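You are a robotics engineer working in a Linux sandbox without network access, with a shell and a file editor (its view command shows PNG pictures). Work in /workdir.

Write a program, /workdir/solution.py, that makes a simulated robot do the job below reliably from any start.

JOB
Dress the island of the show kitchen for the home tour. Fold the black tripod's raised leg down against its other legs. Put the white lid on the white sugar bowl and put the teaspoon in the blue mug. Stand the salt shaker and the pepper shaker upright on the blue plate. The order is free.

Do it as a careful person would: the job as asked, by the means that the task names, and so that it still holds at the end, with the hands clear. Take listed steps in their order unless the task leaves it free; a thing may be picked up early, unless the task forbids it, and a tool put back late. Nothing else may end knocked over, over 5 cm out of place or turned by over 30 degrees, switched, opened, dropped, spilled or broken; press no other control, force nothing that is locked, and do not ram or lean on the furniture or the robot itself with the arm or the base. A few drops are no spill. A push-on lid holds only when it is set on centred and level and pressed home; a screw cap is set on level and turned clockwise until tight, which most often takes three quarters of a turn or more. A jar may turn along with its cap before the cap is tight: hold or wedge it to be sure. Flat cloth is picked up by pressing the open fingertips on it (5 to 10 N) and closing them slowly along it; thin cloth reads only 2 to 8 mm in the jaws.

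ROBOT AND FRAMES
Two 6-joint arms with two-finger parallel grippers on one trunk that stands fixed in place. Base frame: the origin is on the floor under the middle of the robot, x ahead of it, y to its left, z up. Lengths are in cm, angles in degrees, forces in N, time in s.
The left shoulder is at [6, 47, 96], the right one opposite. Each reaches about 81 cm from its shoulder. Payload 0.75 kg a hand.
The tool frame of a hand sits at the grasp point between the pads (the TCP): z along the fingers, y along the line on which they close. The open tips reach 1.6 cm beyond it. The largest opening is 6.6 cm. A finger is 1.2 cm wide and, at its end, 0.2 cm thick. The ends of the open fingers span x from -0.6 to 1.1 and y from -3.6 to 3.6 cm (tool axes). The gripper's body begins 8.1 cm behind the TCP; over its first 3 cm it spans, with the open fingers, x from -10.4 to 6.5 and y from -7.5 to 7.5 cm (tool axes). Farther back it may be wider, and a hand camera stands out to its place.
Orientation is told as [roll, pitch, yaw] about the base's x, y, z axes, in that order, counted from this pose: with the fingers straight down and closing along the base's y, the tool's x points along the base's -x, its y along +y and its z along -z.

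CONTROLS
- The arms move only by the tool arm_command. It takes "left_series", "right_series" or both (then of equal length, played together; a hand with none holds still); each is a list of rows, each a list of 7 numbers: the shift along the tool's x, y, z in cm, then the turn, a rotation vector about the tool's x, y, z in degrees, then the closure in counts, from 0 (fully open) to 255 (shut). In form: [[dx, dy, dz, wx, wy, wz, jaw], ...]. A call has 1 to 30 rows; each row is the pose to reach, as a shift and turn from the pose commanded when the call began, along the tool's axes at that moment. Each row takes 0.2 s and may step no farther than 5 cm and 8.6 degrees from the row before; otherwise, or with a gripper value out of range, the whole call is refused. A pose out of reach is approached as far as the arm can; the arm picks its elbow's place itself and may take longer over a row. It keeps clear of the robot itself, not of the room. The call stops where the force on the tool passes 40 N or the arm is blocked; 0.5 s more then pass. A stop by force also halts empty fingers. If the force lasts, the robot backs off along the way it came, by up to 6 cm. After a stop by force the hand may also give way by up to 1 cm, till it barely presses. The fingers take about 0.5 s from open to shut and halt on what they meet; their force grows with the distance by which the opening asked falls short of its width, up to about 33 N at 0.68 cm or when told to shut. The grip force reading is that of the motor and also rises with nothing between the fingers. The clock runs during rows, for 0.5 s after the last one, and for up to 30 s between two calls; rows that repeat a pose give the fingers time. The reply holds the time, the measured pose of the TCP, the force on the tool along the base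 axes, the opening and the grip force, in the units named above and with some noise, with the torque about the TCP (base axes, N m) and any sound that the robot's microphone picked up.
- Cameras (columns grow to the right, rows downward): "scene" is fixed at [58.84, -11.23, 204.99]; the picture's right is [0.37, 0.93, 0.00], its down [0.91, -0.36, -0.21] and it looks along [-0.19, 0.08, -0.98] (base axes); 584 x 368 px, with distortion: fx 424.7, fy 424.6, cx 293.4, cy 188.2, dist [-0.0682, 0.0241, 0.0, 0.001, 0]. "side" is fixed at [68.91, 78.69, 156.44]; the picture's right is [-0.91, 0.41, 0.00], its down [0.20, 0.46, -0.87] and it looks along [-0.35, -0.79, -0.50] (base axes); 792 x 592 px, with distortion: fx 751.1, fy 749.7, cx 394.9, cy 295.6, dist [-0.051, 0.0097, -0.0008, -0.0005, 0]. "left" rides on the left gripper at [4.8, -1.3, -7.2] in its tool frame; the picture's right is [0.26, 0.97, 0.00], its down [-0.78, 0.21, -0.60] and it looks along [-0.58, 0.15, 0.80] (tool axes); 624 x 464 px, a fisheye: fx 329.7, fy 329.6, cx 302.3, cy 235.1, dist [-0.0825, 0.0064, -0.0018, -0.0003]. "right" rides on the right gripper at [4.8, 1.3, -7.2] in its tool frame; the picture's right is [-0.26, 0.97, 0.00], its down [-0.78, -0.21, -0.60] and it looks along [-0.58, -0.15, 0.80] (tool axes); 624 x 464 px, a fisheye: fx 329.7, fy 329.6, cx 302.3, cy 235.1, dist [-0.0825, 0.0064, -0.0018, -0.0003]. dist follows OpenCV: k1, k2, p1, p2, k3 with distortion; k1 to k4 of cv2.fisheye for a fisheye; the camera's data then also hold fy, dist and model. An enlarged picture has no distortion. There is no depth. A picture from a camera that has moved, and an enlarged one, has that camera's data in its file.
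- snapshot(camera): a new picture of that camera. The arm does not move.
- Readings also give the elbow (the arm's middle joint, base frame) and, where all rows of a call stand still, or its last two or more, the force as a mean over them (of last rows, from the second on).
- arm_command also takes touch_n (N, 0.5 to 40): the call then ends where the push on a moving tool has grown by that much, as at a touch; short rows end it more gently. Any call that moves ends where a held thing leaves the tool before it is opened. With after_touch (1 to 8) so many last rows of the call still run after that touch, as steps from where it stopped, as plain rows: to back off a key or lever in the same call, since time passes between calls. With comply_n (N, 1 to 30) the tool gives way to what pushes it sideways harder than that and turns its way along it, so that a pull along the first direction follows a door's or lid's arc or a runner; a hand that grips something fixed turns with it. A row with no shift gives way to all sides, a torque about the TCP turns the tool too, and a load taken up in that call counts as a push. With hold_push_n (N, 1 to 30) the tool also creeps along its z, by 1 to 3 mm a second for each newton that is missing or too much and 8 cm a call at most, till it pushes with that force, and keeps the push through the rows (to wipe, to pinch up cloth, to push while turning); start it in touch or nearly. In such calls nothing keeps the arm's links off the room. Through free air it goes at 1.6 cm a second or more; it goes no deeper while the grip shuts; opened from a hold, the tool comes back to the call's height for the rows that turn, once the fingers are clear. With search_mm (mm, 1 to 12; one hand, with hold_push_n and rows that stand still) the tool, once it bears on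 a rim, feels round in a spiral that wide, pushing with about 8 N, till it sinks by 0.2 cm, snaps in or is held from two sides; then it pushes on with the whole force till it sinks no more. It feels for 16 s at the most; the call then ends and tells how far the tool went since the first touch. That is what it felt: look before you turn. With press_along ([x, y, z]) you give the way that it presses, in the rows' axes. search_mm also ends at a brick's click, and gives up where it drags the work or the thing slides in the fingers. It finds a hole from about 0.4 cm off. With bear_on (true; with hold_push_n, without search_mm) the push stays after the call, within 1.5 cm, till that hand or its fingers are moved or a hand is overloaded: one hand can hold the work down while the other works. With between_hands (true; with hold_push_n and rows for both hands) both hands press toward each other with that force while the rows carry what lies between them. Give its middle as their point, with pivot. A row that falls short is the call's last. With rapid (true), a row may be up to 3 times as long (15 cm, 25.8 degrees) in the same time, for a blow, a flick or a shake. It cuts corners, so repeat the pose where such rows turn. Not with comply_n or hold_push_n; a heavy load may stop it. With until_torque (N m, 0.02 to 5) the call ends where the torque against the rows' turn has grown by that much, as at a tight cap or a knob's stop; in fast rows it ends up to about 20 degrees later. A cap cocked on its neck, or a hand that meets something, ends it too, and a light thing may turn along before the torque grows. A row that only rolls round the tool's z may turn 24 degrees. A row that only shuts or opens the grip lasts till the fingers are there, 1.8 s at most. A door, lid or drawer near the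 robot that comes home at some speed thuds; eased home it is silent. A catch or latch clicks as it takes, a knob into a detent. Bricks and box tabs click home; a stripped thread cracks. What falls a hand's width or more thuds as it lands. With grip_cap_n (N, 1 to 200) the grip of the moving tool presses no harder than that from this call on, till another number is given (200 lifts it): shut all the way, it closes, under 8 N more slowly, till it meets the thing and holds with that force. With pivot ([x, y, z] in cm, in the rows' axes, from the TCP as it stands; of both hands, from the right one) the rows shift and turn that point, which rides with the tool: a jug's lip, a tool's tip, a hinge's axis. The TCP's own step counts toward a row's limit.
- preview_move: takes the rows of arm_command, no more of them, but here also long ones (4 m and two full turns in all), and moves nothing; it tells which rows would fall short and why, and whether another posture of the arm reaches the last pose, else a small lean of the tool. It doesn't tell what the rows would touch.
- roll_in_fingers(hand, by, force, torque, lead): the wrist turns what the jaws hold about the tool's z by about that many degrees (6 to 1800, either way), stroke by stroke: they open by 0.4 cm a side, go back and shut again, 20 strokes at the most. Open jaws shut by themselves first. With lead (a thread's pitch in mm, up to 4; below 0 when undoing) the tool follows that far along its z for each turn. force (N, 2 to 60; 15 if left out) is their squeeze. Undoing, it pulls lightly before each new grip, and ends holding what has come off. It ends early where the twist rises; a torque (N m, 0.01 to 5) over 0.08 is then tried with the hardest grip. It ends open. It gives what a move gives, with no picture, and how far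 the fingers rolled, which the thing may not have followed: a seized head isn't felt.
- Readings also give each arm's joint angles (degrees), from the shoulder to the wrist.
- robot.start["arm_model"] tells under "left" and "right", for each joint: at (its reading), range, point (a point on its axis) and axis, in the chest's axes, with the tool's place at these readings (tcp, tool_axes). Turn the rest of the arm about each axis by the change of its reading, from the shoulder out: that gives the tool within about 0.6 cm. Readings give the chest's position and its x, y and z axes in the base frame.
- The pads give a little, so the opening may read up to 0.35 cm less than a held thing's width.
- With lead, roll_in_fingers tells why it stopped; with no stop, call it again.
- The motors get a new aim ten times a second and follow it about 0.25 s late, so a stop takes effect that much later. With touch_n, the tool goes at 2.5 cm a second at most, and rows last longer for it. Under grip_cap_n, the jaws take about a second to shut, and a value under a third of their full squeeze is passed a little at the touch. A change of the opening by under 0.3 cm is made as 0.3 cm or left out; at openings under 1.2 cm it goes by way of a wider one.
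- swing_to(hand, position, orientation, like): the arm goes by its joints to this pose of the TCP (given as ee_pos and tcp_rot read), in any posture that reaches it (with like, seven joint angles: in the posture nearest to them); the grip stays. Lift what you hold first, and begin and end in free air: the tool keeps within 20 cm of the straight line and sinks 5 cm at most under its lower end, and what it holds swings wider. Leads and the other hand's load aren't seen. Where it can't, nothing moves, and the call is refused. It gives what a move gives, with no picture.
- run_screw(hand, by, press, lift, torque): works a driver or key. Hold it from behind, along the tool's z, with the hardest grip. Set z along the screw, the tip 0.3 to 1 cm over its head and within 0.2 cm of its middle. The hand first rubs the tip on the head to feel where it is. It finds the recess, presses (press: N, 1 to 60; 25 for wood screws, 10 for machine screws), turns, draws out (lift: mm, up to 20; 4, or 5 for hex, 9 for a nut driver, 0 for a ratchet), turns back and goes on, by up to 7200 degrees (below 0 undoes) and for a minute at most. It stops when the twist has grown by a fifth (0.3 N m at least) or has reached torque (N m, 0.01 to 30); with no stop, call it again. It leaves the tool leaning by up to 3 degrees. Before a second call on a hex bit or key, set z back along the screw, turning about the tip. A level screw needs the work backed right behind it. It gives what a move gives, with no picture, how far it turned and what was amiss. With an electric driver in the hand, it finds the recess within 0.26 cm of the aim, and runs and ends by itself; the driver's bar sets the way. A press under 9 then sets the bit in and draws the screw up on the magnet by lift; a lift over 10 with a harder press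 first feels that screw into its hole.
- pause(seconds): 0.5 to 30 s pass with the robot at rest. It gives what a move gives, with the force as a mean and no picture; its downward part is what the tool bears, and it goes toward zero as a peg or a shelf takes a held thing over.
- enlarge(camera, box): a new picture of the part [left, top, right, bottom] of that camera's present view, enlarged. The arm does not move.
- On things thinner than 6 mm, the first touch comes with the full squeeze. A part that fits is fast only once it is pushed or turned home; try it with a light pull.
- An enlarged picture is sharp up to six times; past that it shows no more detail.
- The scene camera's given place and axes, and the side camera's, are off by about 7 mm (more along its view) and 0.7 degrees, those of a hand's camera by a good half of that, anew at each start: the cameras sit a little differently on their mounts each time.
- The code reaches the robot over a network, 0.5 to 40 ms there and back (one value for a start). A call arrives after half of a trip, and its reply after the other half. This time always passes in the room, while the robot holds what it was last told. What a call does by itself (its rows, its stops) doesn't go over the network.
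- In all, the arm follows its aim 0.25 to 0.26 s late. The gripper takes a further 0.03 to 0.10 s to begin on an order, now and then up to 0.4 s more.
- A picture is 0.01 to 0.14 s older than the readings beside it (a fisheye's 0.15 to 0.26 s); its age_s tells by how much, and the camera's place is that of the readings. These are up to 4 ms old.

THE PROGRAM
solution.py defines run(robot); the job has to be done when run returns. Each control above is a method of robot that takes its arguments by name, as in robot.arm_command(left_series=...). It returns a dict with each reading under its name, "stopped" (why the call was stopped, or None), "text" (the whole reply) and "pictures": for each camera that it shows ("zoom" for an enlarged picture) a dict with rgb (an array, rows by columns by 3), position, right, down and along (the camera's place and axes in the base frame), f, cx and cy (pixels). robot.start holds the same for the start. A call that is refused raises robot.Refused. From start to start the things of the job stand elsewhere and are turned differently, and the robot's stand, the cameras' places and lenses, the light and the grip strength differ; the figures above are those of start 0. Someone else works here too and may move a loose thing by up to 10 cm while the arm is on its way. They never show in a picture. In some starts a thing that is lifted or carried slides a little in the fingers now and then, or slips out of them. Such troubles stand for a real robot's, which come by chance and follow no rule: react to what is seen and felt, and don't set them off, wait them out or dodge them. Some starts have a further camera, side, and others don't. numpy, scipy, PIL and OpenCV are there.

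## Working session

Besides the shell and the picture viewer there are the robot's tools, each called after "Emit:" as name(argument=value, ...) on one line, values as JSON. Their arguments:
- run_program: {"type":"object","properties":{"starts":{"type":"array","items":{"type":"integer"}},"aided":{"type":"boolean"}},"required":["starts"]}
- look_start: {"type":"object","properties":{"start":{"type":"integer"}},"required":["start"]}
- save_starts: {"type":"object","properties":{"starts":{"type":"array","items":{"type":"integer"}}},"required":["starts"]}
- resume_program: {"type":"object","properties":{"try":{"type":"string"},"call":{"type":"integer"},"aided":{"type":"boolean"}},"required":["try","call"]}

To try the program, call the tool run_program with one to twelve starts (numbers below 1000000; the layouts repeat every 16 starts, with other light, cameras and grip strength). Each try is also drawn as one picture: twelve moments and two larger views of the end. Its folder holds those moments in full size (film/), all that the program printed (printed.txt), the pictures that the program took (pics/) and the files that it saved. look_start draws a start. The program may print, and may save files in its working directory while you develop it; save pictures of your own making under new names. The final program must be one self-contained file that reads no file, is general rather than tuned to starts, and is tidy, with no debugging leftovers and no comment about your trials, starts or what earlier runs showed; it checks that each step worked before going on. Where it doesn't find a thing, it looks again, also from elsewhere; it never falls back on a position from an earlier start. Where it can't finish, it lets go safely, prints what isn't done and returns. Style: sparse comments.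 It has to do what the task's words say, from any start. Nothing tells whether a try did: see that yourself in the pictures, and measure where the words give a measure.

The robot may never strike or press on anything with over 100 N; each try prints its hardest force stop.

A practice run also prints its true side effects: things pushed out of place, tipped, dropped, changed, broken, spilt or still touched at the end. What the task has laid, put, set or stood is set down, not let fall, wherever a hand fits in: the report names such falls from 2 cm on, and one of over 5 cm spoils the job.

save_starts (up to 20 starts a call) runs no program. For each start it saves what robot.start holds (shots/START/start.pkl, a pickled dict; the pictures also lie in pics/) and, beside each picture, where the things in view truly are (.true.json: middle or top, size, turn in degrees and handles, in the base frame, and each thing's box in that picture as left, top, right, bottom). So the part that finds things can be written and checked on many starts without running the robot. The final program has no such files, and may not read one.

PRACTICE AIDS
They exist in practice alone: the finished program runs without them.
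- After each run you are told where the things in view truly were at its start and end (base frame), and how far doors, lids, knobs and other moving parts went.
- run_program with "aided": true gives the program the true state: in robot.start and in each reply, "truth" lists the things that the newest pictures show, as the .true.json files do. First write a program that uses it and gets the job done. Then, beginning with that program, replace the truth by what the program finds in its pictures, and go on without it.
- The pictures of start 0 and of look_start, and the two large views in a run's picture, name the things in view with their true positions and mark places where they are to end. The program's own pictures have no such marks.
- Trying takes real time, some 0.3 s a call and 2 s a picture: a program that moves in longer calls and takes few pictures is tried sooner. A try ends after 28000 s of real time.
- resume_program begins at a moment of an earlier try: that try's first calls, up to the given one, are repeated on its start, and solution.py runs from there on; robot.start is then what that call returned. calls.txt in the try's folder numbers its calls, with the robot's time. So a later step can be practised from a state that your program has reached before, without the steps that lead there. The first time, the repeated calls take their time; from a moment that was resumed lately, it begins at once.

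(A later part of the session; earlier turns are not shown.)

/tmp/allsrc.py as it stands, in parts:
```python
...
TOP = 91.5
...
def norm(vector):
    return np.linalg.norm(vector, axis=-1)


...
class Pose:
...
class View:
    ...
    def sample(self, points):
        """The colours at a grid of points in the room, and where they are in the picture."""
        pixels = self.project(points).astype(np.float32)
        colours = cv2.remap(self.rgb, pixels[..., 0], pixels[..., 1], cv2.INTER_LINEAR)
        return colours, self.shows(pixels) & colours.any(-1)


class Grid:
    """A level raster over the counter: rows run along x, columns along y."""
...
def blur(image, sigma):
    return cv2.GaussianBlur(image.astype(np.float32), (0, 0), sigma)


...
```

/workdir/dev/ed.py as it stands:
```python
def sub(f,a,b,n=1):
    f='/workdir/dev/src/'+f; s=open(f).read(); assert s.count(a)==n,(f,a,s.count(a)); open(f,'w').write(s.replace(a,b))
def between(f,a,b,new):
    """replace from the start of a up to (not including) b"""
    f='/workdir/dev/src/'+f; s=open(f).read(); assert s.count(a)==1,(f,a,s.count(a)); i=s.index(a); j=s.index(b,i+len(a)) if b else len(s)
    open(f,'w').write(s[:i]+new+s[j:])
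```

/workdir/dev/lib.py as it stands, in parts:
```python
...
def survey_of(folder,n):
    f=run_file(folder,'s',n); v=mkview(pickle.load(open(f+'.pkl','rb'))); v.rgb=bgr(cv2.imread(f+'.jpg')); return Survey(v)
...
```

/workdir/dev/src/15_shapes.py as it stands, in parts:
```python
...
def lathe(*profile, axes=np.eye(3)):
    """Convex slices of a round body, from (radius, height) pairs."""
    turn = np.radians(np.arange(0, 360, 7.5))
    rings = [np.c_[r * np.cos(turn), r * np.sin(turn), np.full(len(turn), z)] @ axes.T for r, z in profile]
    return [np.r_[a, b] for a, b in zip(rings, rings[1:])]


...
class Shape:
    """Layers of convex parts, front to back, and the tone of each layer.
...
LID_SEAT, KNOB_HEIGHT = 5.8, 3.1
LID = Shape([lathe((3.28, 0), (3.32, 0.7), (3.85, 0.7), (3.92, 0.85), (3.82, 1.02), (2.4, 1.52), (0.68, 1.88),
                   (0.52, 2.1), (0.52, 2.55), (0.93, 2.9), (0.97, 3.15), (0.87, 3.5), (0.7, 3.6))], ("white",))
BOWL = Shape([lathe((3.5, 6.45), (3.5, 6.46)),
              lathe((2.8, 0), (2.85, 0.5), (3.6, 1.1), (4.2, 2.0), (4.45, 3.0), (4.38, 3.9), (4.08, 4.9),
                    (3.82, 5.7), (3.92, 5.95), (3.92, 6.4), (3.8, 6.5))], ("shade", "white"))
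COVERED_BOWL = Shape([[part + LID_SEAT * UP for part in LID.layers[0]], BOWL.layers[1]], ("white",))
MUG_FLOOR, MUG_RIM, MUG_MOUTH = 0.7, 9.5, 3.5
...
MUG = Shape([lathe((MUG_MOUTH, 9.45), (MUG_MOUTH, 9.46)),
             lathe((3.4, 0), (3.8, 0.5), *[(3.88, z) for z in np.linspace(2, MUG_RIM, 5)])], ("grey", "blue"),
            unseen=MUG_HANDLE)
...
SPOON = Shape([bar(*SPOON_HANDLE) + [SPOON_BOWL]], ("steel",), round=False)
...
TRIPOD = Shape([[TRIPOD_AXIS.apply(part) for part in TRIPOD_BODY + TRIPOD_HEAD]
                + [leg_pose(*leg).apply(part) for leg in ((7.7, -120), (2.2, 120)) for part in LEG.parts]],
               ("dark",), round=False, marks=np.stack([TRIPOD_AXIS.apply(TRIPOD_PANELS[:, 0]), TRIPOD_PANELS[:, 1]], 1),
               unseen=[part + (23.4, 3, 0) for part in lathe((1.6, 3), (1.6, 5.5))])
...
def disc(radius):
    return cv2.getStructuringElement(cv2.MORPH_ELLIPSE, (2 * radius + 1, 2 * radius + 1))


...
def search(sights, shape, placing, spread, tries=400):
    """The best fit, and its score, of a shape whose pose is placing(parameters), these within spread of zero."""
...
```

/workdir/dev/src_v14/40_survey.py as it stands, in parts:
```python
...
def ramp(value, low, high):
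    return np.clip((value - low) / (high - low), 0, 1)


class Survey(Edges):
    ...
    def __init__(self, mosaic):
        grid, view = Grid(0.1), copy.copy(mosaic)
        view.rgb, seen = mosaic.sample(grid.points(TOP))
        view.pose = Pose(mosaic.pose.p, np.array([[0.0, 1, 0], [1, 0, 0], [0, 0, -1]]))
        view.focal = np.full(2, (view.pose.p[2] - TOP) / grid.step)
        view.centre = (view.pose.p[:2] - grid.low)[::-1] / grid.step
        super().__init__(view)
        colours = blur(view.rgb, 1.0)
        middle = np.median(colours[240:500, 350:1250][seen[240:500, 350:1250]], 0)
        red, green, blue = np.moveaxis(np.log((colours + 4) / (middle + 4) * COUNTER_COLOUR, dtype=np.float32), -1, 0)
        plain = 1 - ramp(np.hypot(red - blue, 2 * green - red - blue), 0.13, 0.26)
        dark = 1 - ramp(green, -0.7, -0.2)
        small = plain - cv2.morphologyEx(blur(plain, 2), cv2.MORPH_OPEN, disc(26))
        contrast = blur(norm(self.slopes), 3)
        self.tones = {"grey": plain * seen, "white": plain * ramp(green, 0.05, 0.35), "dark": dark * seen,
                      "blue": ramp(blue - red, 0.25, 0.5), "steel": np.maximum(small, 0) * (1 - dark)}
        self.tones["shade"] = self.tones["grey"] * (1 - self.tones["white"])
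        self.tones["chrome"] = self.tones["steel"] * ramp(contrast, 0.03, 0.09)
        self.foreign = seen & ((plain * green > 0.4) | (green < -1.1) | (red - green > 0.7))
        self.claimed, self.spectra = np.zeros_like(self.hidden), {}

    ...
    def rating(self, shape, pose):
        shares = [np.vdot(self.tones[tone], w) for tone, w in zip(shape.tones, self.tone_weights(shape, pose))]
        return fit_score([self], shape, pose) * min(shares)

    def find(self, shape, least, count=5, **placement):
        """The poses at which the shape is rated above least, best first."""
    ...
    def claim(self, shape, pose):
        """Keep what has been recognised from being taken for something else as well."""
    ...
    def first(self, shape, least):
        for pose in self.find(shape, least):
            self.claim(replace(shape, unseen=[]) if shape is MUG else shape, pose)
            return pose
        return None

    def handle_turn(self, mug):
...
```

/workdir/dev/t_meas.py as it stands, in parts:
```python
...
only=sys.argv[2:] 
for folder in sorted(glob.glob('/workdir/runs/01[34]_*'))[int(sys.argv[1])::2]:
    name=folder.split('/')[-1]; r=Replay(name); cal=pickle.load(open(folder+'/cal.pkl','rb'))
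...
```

View /tmp/m.png

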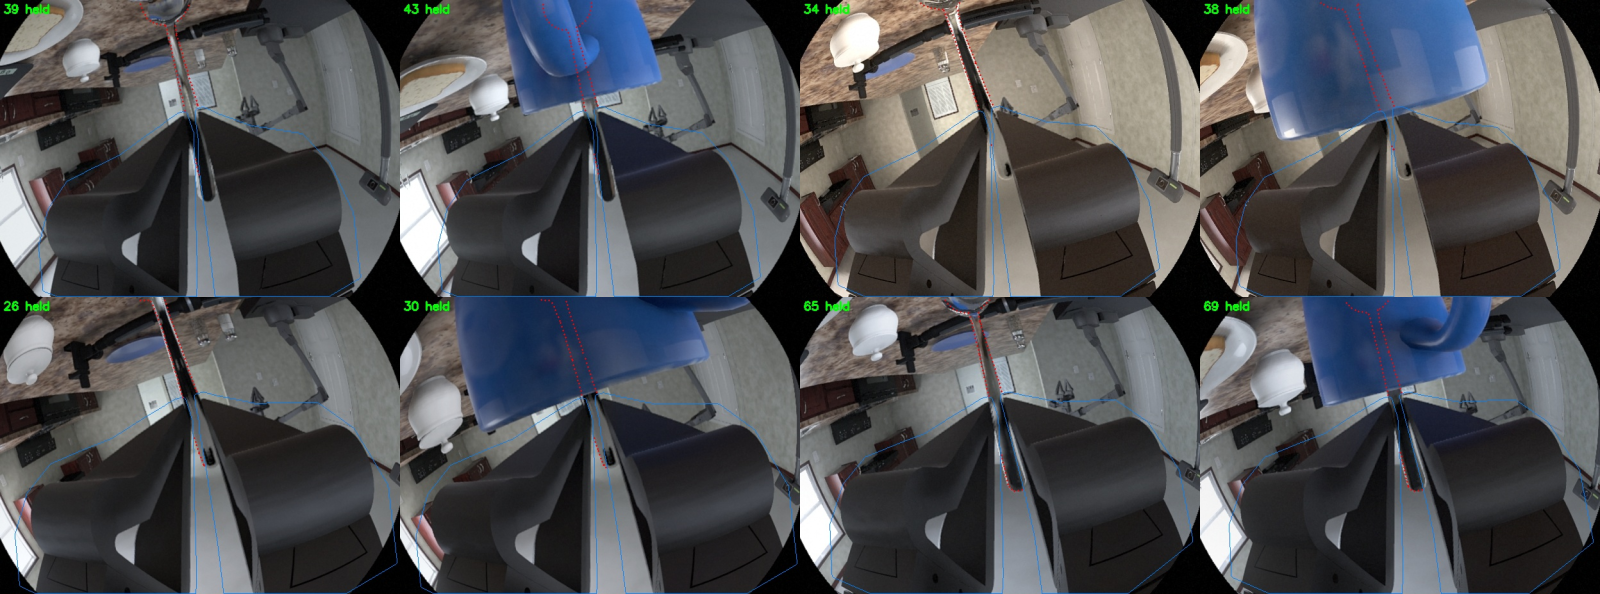

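```bash
cd /workdir/dev; python - <<'E'
from ed import *
between('15_shapes.py','LID = Shape(','BOWL = Shape([lathe((3.5, 6.45)','''LID = Shape([lathe((3.85, 0.7), (3.92, 0.85), (3.82, 1.02), (2.4, 1.52), (0.68, 1.88), (0.52, 2.1), (0.52, 2.55),
                   (0.93, 2.9), (0.97, 3.15), (0.87, 3.5), (0.7, 3.6))], ("white",),
            unseen=lathe((3.28, 0), (3.32, 0.7)))
''')
sub('40_survey.py','''        small = plain - cv2.morphologyEx(blur(plain, 2), cv2.MORPH_OPEN, disc(26))
''','''        bluish = ramp(blue - red, 0.25, 0.5)
        small = sum(tone - cv2.morphologyEx(blur(tone, 2), cv2.MORPH_OPEN, disc(26)) for tone in (plain, bluish))
''')
sub('40_survey.py','''"blue": ramp(blue - red, 0.25, 0.5), "steel": np.maximum(small, 0) * (1 - dark)}''','''"blue": bluish, "steel": np.clip(small, 0, 1) * (1 - dark)}''')
E
cat > t_tmp.py <<'E'
from lib import *
import re
def mouth(s,mug,R):
    points = Grid(0.1, (-R, -R), (R, R)).points(MUG_RIM)
    light = np.log(blur(s.view.sample(mug + points)[0].mean(-1), 1.0) + 12)[norm(points[..., :2]) < R]
    return light - np.median(light)
for folder in sorted(glob.glob('/workdir/runs/01[34]_*'))[int(sys.argv[1])::2]:
    name=folder.split('/')[-1]
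    L=[l for l in open(folder+'/log.txt') if 'SURVEY' in l]; prev=None; out=[]; sp=[]
    for l in L:
        n=int(re.search(r'#(\d+)',l)[1]); d=eval(l[l.index('{'):].replace('np.False_','0').replace('np.True_','1'))
        if not d['mug']: continue
        s=survey_of(name,n); m=mouth(s,np.r_[d['mug'],TOP],3.1)
        if prev is not None:
            df=np.abs(m-prev[0]); out.append(('*' if bool(d['spoon'])!=bool(prev[1]) else '')+'%d/%d'%((df>.12).sum(),(df>.2).sum()))
        prev=m,d['spoon']
        if l is L[0] or l is L[-1] or name.endswith('28'):
            for sh,k in ((TRIPOD,.14),(MUG,.15)): p=s.first(sh,k)
            s.claim(MUG,Pose(p.p,s.handle_turn(p)))
            if s.first(BOWL,.45): s.first(LID,.55)
            else: s.first(COVERED_BOWL,.5)
            sp.append([round(s.rating(SPOON,q),2) for q in s.find(SPOON,.1)][:3])
    print(name,*out,'|',*[np.array(x) for x in sp],flush=True)
E
python -c "import lib"; (timeout 570 python t_tmp.py 0 > /tmp/a.txt 2>&1 & sleep 2; timeout 570 python t_tmp.py 1 > /tmp/b.txt 2>&1; wait); cat /tmp/a.txt /tmp/b.txt
```

```text
013_start16 0/0 0/0 *305/150 8/0 10/0 0/0 | [0.69 0.14 0.13] [0.15 0.14 0.12]
014_start17 0/0 0/0 0/0 *1257/788 0/0 0/0 | [0.61 0.19 0.15] []
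014_start19 15/0 9/0 *282/83 0/0 0/0 0/0 | [0.65 0.23 0.14] [0.23 0.13]
014_start21 0/0 0/0 0/0 *26/13 0/0 0/0 | [0.69 0.18 0.17] [0.16 0.13]
014_start23 0/0 0/0 *768/332 3/0 8/0 | [0.71 0.17 0.16] [0.22 0.19 0.14]
014_start26 0/0 0/0 0/0 *1000/462 29/0 0/0 | [0.58 0.24 0.15] [0.21 0.17 0.14]
014_start28 3/0 6/0 *4/0 5/0 1/0 | [0.51 0.12 0.11] [0.51 0.12 0.11] [0.51 0.13 0.12] [0.43 0.14 0.12] [0.43 0.13 0.12] [0.42 0.15 0.12]
013_start24 0/0 0/0 0/0 *1098/537 0/0 0/0 | [0.58 0.21 0.17] [0.22 0.14]
014_start18 0/0 0/0 0/0 *1049/440 0/0 0/0 | [0.6  0.15 0.12] [0.13]
014_start20 0/0 0/0 0/0 4/0 *274/127 8/0 0/0 | [0.65 0.18 0.18] [0.22 0.18 0.18]
014_start22 34/0 20/0 *250/95 8/0 5/0 | [0.39 0.16 0.15] [0.16 0.14 0.11]
014_start25 0/0 0/0 0/0 0/0 0/0 *28/21 0/0 0/0 | [0.54 0.17 0.14] [0.15 0.15 0.14]
014_start27 0/0 0/0 *341/172 0/0 0/0 | [0.59 0.27 0.22] [0.17]
014_start29 0/0 0/0 *997/416 7/0 0/0 | [0.59 0.15 0.15] [0.14]
```

```bash
cd /workdir/dev; (timeout 570 python t_meas.py 0 LID > /tmp/a.txt 2>&1 & sleep 2; timeout 570 python t_meas.py 1 LID > /tmp/b.txt 2>&1; wait); cat /tmp/a.txt /tmp/b.txt | sed 's/#[0-9]* //g' | tr -d '\n' | sed 's/01[34]_start/\n/g'
```

```text
16   LID 0.85/0.97 d0.25; 0.80/0.82 d0.02; 0.86/0.71 d0.04; 0.78/0.56 d0.08;
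17   LID 0.78/0.98 d0.07; 0.75/0.92 d0.05; 0.79/0.96 d0.00; 0.86/0.89 d0.05;
19   LID 0.61/0.94 d0.22; 0.64/0.86 d0.05; 0.51/0.81 d0.02; 0.56/0.63 d0.00;
21   LID 0.87/0.96 d0.16; 0.71/0.81 d0.05; 0.77/0.69 d0.04; 0.65/0.46 d0.29 T1;
23   LID 0.73/0.96 d0.19; 0.76/0.88 d0.02;
26   LID 0.82/0.94 d0.20; 0.74/0.85 d0.29; 0.81/0.67 d0.08 T1; 0.71/0.63 d0.07;
28   LID 0.65/0.08 d0.70 T1; 0.80/0.77 d0.36 T2; 0.79/0.91 d0.13; 0.80/0.87 d0.08;
24   LID 0.76/0.98 d0.13; 0.75/0.92 d0.05; 0.71/0.90 d0.03; 0.71/0.87 d0.04; 0.62/0.88 d0.08; 0.59/0.94 d0.16; 0.65/0.64 d0.27 T3;
18   LID 0.73/0.98 d0.11; 0.76/0.92 d0.04; 0.77/0.91 d0.04; 0.80/0.90 d0.04; 0.75/0.87 d0.09; 0.79/0.90 d0.06; 0.80/0.81 d0.04;
20   LID 0.64/0.97 d0.15; 0.69/0.90 d0.05; 0.70/0.85 d0.05; 0.58/0.74 d0.02;
22   LID 0.87/0.96 d0.12; 0.58/0.84 d0.05; 0.61/0.81 d0.02; 0.49/0.62 d0.07;
25   LID 0.80/0.97 d0.16; 0.80/0.72 d0.17 T2; 0.80/0.74 d0.04; 0.80/0.57 d0.03;
27   LID 0.72/0.96 d0.20; 0.78/0.65 d0.07 T1; 0.77/0.86 d0.02; 0.63/0.34 d0.37 T3;
29   LID 0.93/0.93 d0.13; 0.88/0.72 d0.02; 0.90/0.70 d0.03; 0.71/0.59 d0.07;
```

```bash
cd /workdir/dev; ls; wc -l src/*; cat build.sh; cat src/10_geometry*
```

```text
__pycache__
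base.py
build.sh
design.py
ed.py
fit1.py
fit2.py
hand.py
lib.py
m.png
m2.png
map.png
mont.py
old_route.py
reg.py
reg1.py
scenes0.png
scenes1.png
src
src_v14
t_cal.py
t_cal2.py
t_cal3.py
t_cal4.py
t_cal5.py
t_calib.py
t_close.py
t_log.py
t_meas.py
t_plan.py
t_stairs.py
t_things.py
t_tmp.py
tab.py
th0.pkl
th1.pkl
th10.pkl
th11.pkl
th12.pkl
th13.pkl
th14.pkl
th15.pkl
th2.pkl
th3.pkl
th4.pkl
th5.pkl
th6.pkl
th7.pkl
th8.pkl
th9.pkl
things.pkl
  309 src/10_geometry.py
  246 src/15_shapes.py
  279 src/20_arm.py
  126 src/30_route.py
  203 src/40_survey.py
  272 src/50_plan.py
  352 src/60_job.py
 1787 total
#!/bin/bash
cd /workdir; cat dev/src/[0-9]*.py "$@" > solution.py; python -c "import solution"
"""Dress the island: fold the tripod's leg, lid on the bowl, spoon in the mug, shakers on the plate.

The overhead camera maps the counter and finds the things. Each hand camera is located on that
map by the counter's grain, which calibrates the arm. Lengths are in cm, angles in degrees.
"""
import collections
import contextlib
import copy
import functools
import itertools
import math
from dataclasses import dataclass, field, replace

import cv2
import numpy as np
from scipy import fft, ndimage
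from scipy.optimize import least_squares
from scipy.spatial.distance import cdist
from scipy.spatial.transform import Rotation
from scipy.stats import qmc

TOP = 91.5
UP = np.array([0.0, 0.0, 1.0])
FINGERS_DOWN = np.diag([-1.0, 1.0, -1.0])


class Trouble(Exception):
    """A step did not go as planned; the caller looks again and starts it anew."""


class Moved(Trouble):
    """A thing is not where it was last seen."""


class Dropped(Trouble):
    """A thing has slipped out of the fingers."""


@contextlib.contextmanager
def reported():
    try:
        yield
    except Trouble as trouble:
        print(f"Going on although {trouble}")


# ---------------------------------------------------------------- geometry

def rot_x(angle):
    c, s = math.cos(math.radians(angle)), math.sin(math.radians(angle))
    return np.array([[1, 0, 0], [0, c, -s], [0, s, c]])


def rot_y(angle):
    c, s = math.cos(math.radians(angle)), math.sin(math.radians(angle))
    return np.array([[c, 0, s], [0, 1, 0], [-s, 0, c]])


def rot_z(angle):
    c, s = math.cos(math.radians(angle)), math.sin(math.radians(angle))
    return np.array([[c, -s, 0], [s, c, 0], [0, 0, 1]])


def from_rotvec(vector):
    return cv2.Rodrigues(np.radians(np.asarray(vector, float)))[0]


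def to_rotvec(matrix):
    return Rotation.from_matrix(matrix).as_rotvec(degrees=True)


def norm(vector):
    return np.linalg.norm(vector, axis=-1)


def unit(vector):
    return vector / (norm(vector)[..., None] + 1e-12)


def heading(vector):
    return math.degrees(math.atan2(vector[1], vector[0]))


def angle_between(a, b):
    return math.degrees(math.acos(np.clip(unit(a) @ unit(b), -1, 1)))


@dataclass
class Pose:
    p: np.ndarray
    R: np.ndarray = field(default_factory=lambda: np.eye(3))

    def __matmul__(self, other):
        return Pose(self.p + self.R @ other.p, self.R @ other.R)

    def inverse(self):
        return Pose(-self.R.T @ self.p, self.R.T)

    def apply(self, points):
        return np.asarray(points) @ self.R.T + self.p

    def shifted(self, by):
        return Pose(self.p + by, self.R)

    def nudged(self, by):
        """Shifted by by[:3] and turned about its own origin by the rotation vector by[3:]."""
        return Pose(self.p + by[:3], from_rotvec(by[3:]) @ self.R)

    def towards(self, other, share):
        return self.nudged(share * np.r_[other.p - self.p, to_rotvec(other.R @ self.R.T)])


def hand_axes(azimuth, tilt, roll=0.0):
    """Tool axes with the fingers leaning by tilt from straight down toward azimuth."""
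    return rot_z(azimuth) @ rot_y(-tilt) @ FINGERS_DOWN @ rot_z(roll)


def meet_plane(origin, rays, height):
    return origin + rays * ((height - origin[2]) / np.minimum(rays[..., 2:], -0.02))


def robust_fit(residual, start, scales, prior=None, rounds=3, anchor=None):
    """Gauss-Newton with Cauchy weights on the rows of residual(x); prior holds x near the anchor."""
    x = np.array(start, float)
    anchor = x.copy() if anchor is None else anchor
    stiffness = np.diag(1 / np.square(np.full(len(x), 100.0) if prior is None else prior))
    for scale in np.repeat(scales, rounds):
        r = residual(x)
        jacobian = np.stack([(residual(x + step) - r) / 1e-3 for step in 1e-3 * np.eye(len(x))], -1)
        weight = 1 / np.sqrt(scale ** 2 + np.square(r).sum(1))
        a = (jacobian * weight[:, None, None]).reshape(-1, len(x))
        b = (r * weight[:, None]).ravel()
        x = x - np.linalg.solve(a.T @ a + stiffness, a.T @ b + stiffness @ (x - anchor))
    return x


# ---------------------------------------------------------------- pictures

class View:
    """A picture with its lens and pose."""

    def __init__(self, picture):
        u, _, v = np.linalg.svd(np.array([picture[k] for k in ("right", "down", "along")], float).T)
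        self.pose = Pose(np.array(picture["position"], float), u @ v)
        self.focal = np.array([picture["f"], picture.get("fy", picture["f"])], float)
        self.centre = np.array([picture["cx"], picture["cy"]], float)
        self.fisheye = picture.get("model") == "fisheye"
        self.dist = np.array(picture.get("dist", np.zeros(5)), float)
        self.rgb = picture["rgb"]

    def placed(self, pose):
        other = copy.copy(self)
        other.pose = pose
        return other

    def project(self, points):
        x, y, z = np.moveaxis((np.asarray(points) - self.pose.p) @ self.pose.R, -1, 0)
        k = self.dist
        if self.fisheye:
            r = np.hypot(x, y) + 1e-9
            t = np.minimum(np.arctan2(r, z), 1.7)
            gain = t * np.polyval([k[3], k[2], k[1], k[0], 1], t * t) / r
            u, v = x * gain, y * gain
        else:
            x, y = x / np.maximum(z, 0.1), y / np.maximum(z, 0.1)
            r2 = np.minimum(x * x + y * y, 2.0)
            gain = np.polyval([k[4], k[1], k[0], 1], r2)
            u = x * gain + 2 * k[2] * x * y + k[3] * (r2 + 2 * x * x)
            v = y * gain + 2 * k[3] * x * y + k[2] * (r2 + 2 * y * y)
        return np.stack([u, v], -1) * self.focal + self.centre

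    def shows(self, pixels, margin=2):
        height, width = self.rgb.shape[:2]
        inside = ((pixels >= margin) & (pixels < [width - 1 - margin, height - 1 - margin])).all(-1)
        if self.fisheye:
            inside &= norm(pixels - [width / 2, height / 2]) < 0.48 * width - margin
        return inside

    def sample(self, points):
        """The colours at a grid of points in the room, and where they are in the picture."""
        pixels = self.project(points).astype(np.float32)
        colours = cv2.remap(self.rgb, pixels[..., 0], pixels[..., 1], cv2.INTER_LINEAR)
        return colours, self.shows(pixels) & colours.any(-1)


class Grid:
    """A level raster over the counter: rows run along x, columns along y."""

    def __init__(self, step, low=(16.0, -76.0), high=(96.0, 80.0)):
        self.step, self.low = step, np.array(low, float)
        self.shape = tuple(np.round((np.array(high) - low) / step).astype(int))

    def points(self, height):
        return self.at(np.moveaxis(np.indices(self.shape), 0, -1), height)

    def at(self, cells, height):
        flat = self.low + np.asarray(cells) * self.step
        return np.concatenate([flat, np.full(flat.shape[:-1] + (1,), height)], -1)

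    def cells(self, points):
        return np.round((np.asarray(points)[..., :2] - self.low) / self.step).astype(int)


def blur(image, sigma):
    return cv2.GaussianBlur(image.astype(np.float32), (0, 0), sigma)


def overhead_mosaic(robot):
    """One sharp picture of the counter, joined from enlargements of the overhead camera."""
    whole = View(robot.snapshot(camera="scene")["pictures"]["scene"])
    height, width = whole.rgb.shape[:2]
    focal = (whole.pose.p[2] - TOP) / 0.095
    zoom = focal / whole.focal[0]
    mosaic = copy.copy(whole)
    mosaic.focal, mosaic.dist, mosaic.fisheye = np.array([focal, focal]), np.zeros(5), False
    mosaic.centre = 1.08 * zoom * whole.centre
    size = (int(1.08 * zoom * width), int(1.08 * zoom * height))
    rays = (np.moveaxis(np.indices(size[::-1])[::-1], 0, -1) - mosaic.centre) / focal
    rays = np.dstack([rays, np.ones(size[::-1])]) @ whole.pose.R.T
    coarse, seen = whole.sample(whole.pose.p + 100 * rays)
    total, weights = 1e-3 * coarse * seen[..., None], np.full(size[::-1], 1e-3)

    counter = whole.project(Grid(4.0, (26, -62), (88, 66)).points(TOP)).reshape(-1, 2)
    span = np.array([width, height]) / zoom
    starts = [np.linspace(0, full - part, math.ceil(zoom * 1.06)) for full, part in zip((width, height), span)]
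    for corner in map(np.array, itertools.product(*starts)):
        if ((counter > corner) & (counter < corner + span)).all(1).sum() < 3:
            continue
        box = [float(v) for v in (*corner, *(corner + span))]
        tile = View(robot.enlarge(camera="scene", box=box)["pictures"]["zoom"])
        scale = focal / tile.focal[0]
        warp = np.c_[scale * np.eye(2), mosaic.centre - scale * tile.centre]
        feather = ndimage.distance_transform_cdt(np.pad(np.ones(tile.rgb.shape[:2], bool)[2:-2, 2:-2], 2))
        weight = cv2.warpAffine(np.minimum(feather, 12).astype(np.float32), warp, size)
        colours = cv2.warpAffine(tile.rgb, warp, size, flags=cv2.INTER_CUBIC)
        both = (weight > 1) & seen & (colours.max(-1) < 240) & (coarse.max(-1) < 240)
        if both.sum() > 500:
            gain = coarse[both].mean(0) / colours[both].mean(0)
            total += colours * gain * weight[..., None]
            weights += weight
    mosaic.rgb = np.clip(total / weights[..., None] + 0.5, 0, 255).astype(np.uint8)
    return mosaic


class GrainMap:
    """The counter's grain as seen from above; a hand camera is located by matching it."""

    def __init__(self, mosaic):
        self.levels = {step: self.grain(mosaic, Grid(step))[0] for step in (0.2, 0.1)}

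    @staticmethod
    def grain(view, grid):
        colours, seen = view.sample(grid.points(TOP))
        light = np.log(colours.mean(-1) + 12) * seen
        fine, broad = (blur(light, s) / (blur(seen, s) + 1e-6) for s in (1.2, 8))
        return (fine - broad) * seen, seen

    def matches(self, view, step, search, half=14):
        """Rays of the camera (its own axes) and the points of the counter that they show."""
        reference, whole = self.levels[step], Grid(step)
        radius = min(40.0, 3.6 * (view.pose.p[2] - TOP))
        border = half + search
        low = np.maximum(whole.cells(view.pose.p - radius), search)
        high = np.minimum(whole.cells(view.pose.p + radius), np.array(whole.shape) - search)
        if (high - low < 4 * half).any():
            return np.zeros((0, 3)), np.zeros((0, 3))
        image, seen = self.grain(view, Grid(step, whole.low + low * step, whole.low + high * step))
        complete = ndimage.minimum_filter(seen, 2 * half + 1, mode="constant")
        stride = int(np.clip(radius / step / 18, 7, 20))
        sources, targets = [], []
        for i, j in np.argwhere(complete[::stride, ::stride]) * stride:
            cell = low + (i, j)
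            patch = image[i - half:i + half + 1, j - half:j + half + 1]
            if norm(whole.at(cell, TOP)[:2] - view.pose.p[:2]) > radius or patch.std() < 0.015:
                continue
            area = reference[cell[0] - border:cell[0] + border + 1, cell[1] - border:cell[1] + border + 1]
            score = cv2.matchTemplate(area, patch, cv2.TM_CCOEFF_NORMED)
            _, best, _, (b, a) = cv2.minMaxLoc(score)
            if best > 0.55 and 0 < min(a, b) and max(a, b) < 2 * search:
                peak = [peak_offset(*score[a - 1:a + 2, b]) + a, peak_offset(*score[a, b - 1:b + 2]) + b]
                sources.append(cell)
                targets.append(cell + peak - search)
        sources, targets = (whole.at(np.reshape(c, (-1, 2)), TOP) for c in (sources, targets))
        return unit((sources - view.pose.p) @ view.pose.R), targets

    def locate(self, view, rough):
        """The matches that agree on one pose of the camera, or None."""
        stages = [(0.2, 32, (3, 1.5, 0.7, 0.3)), (0.2, 8, (0.7, 0.3))] if rough else []
        for step, search, scales in stages + [(0.1, 8, (0.4, 0.15)), (0.1, 3, (0.1, 0.06))]:
            rays, points = self.matches(view, step, search)
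            if len(rays) < 15:
                return None

            def misses(change):
                pose = view.pose.nudged(change)
                return (meet_plane(pose.p, rays @ pose.R.T, TOP) - points)[:, :2]

            change = robust_fit(misses, np.zeros(6), scales, prior=[2, 2, 2, 5, 5, 5])
            agree = norm(misses(change)) < 0.12
            view = view.placed(view.pose.nudged(change))
        if agree.sum() < 25 or agree.mean() < 0.65:
            return None
        keep = np.flatnonzero(agree)
        keep = keep[np.linspace(0, len(keep) - 1, min(len(keep), 60)).astype(int)]
        return rays[keep], points[keep]


def peak_offset(before, peak, after):
    return 0.5 * (before - after) / np.minimum(before - 2 * peak + after, -1e-9)
```

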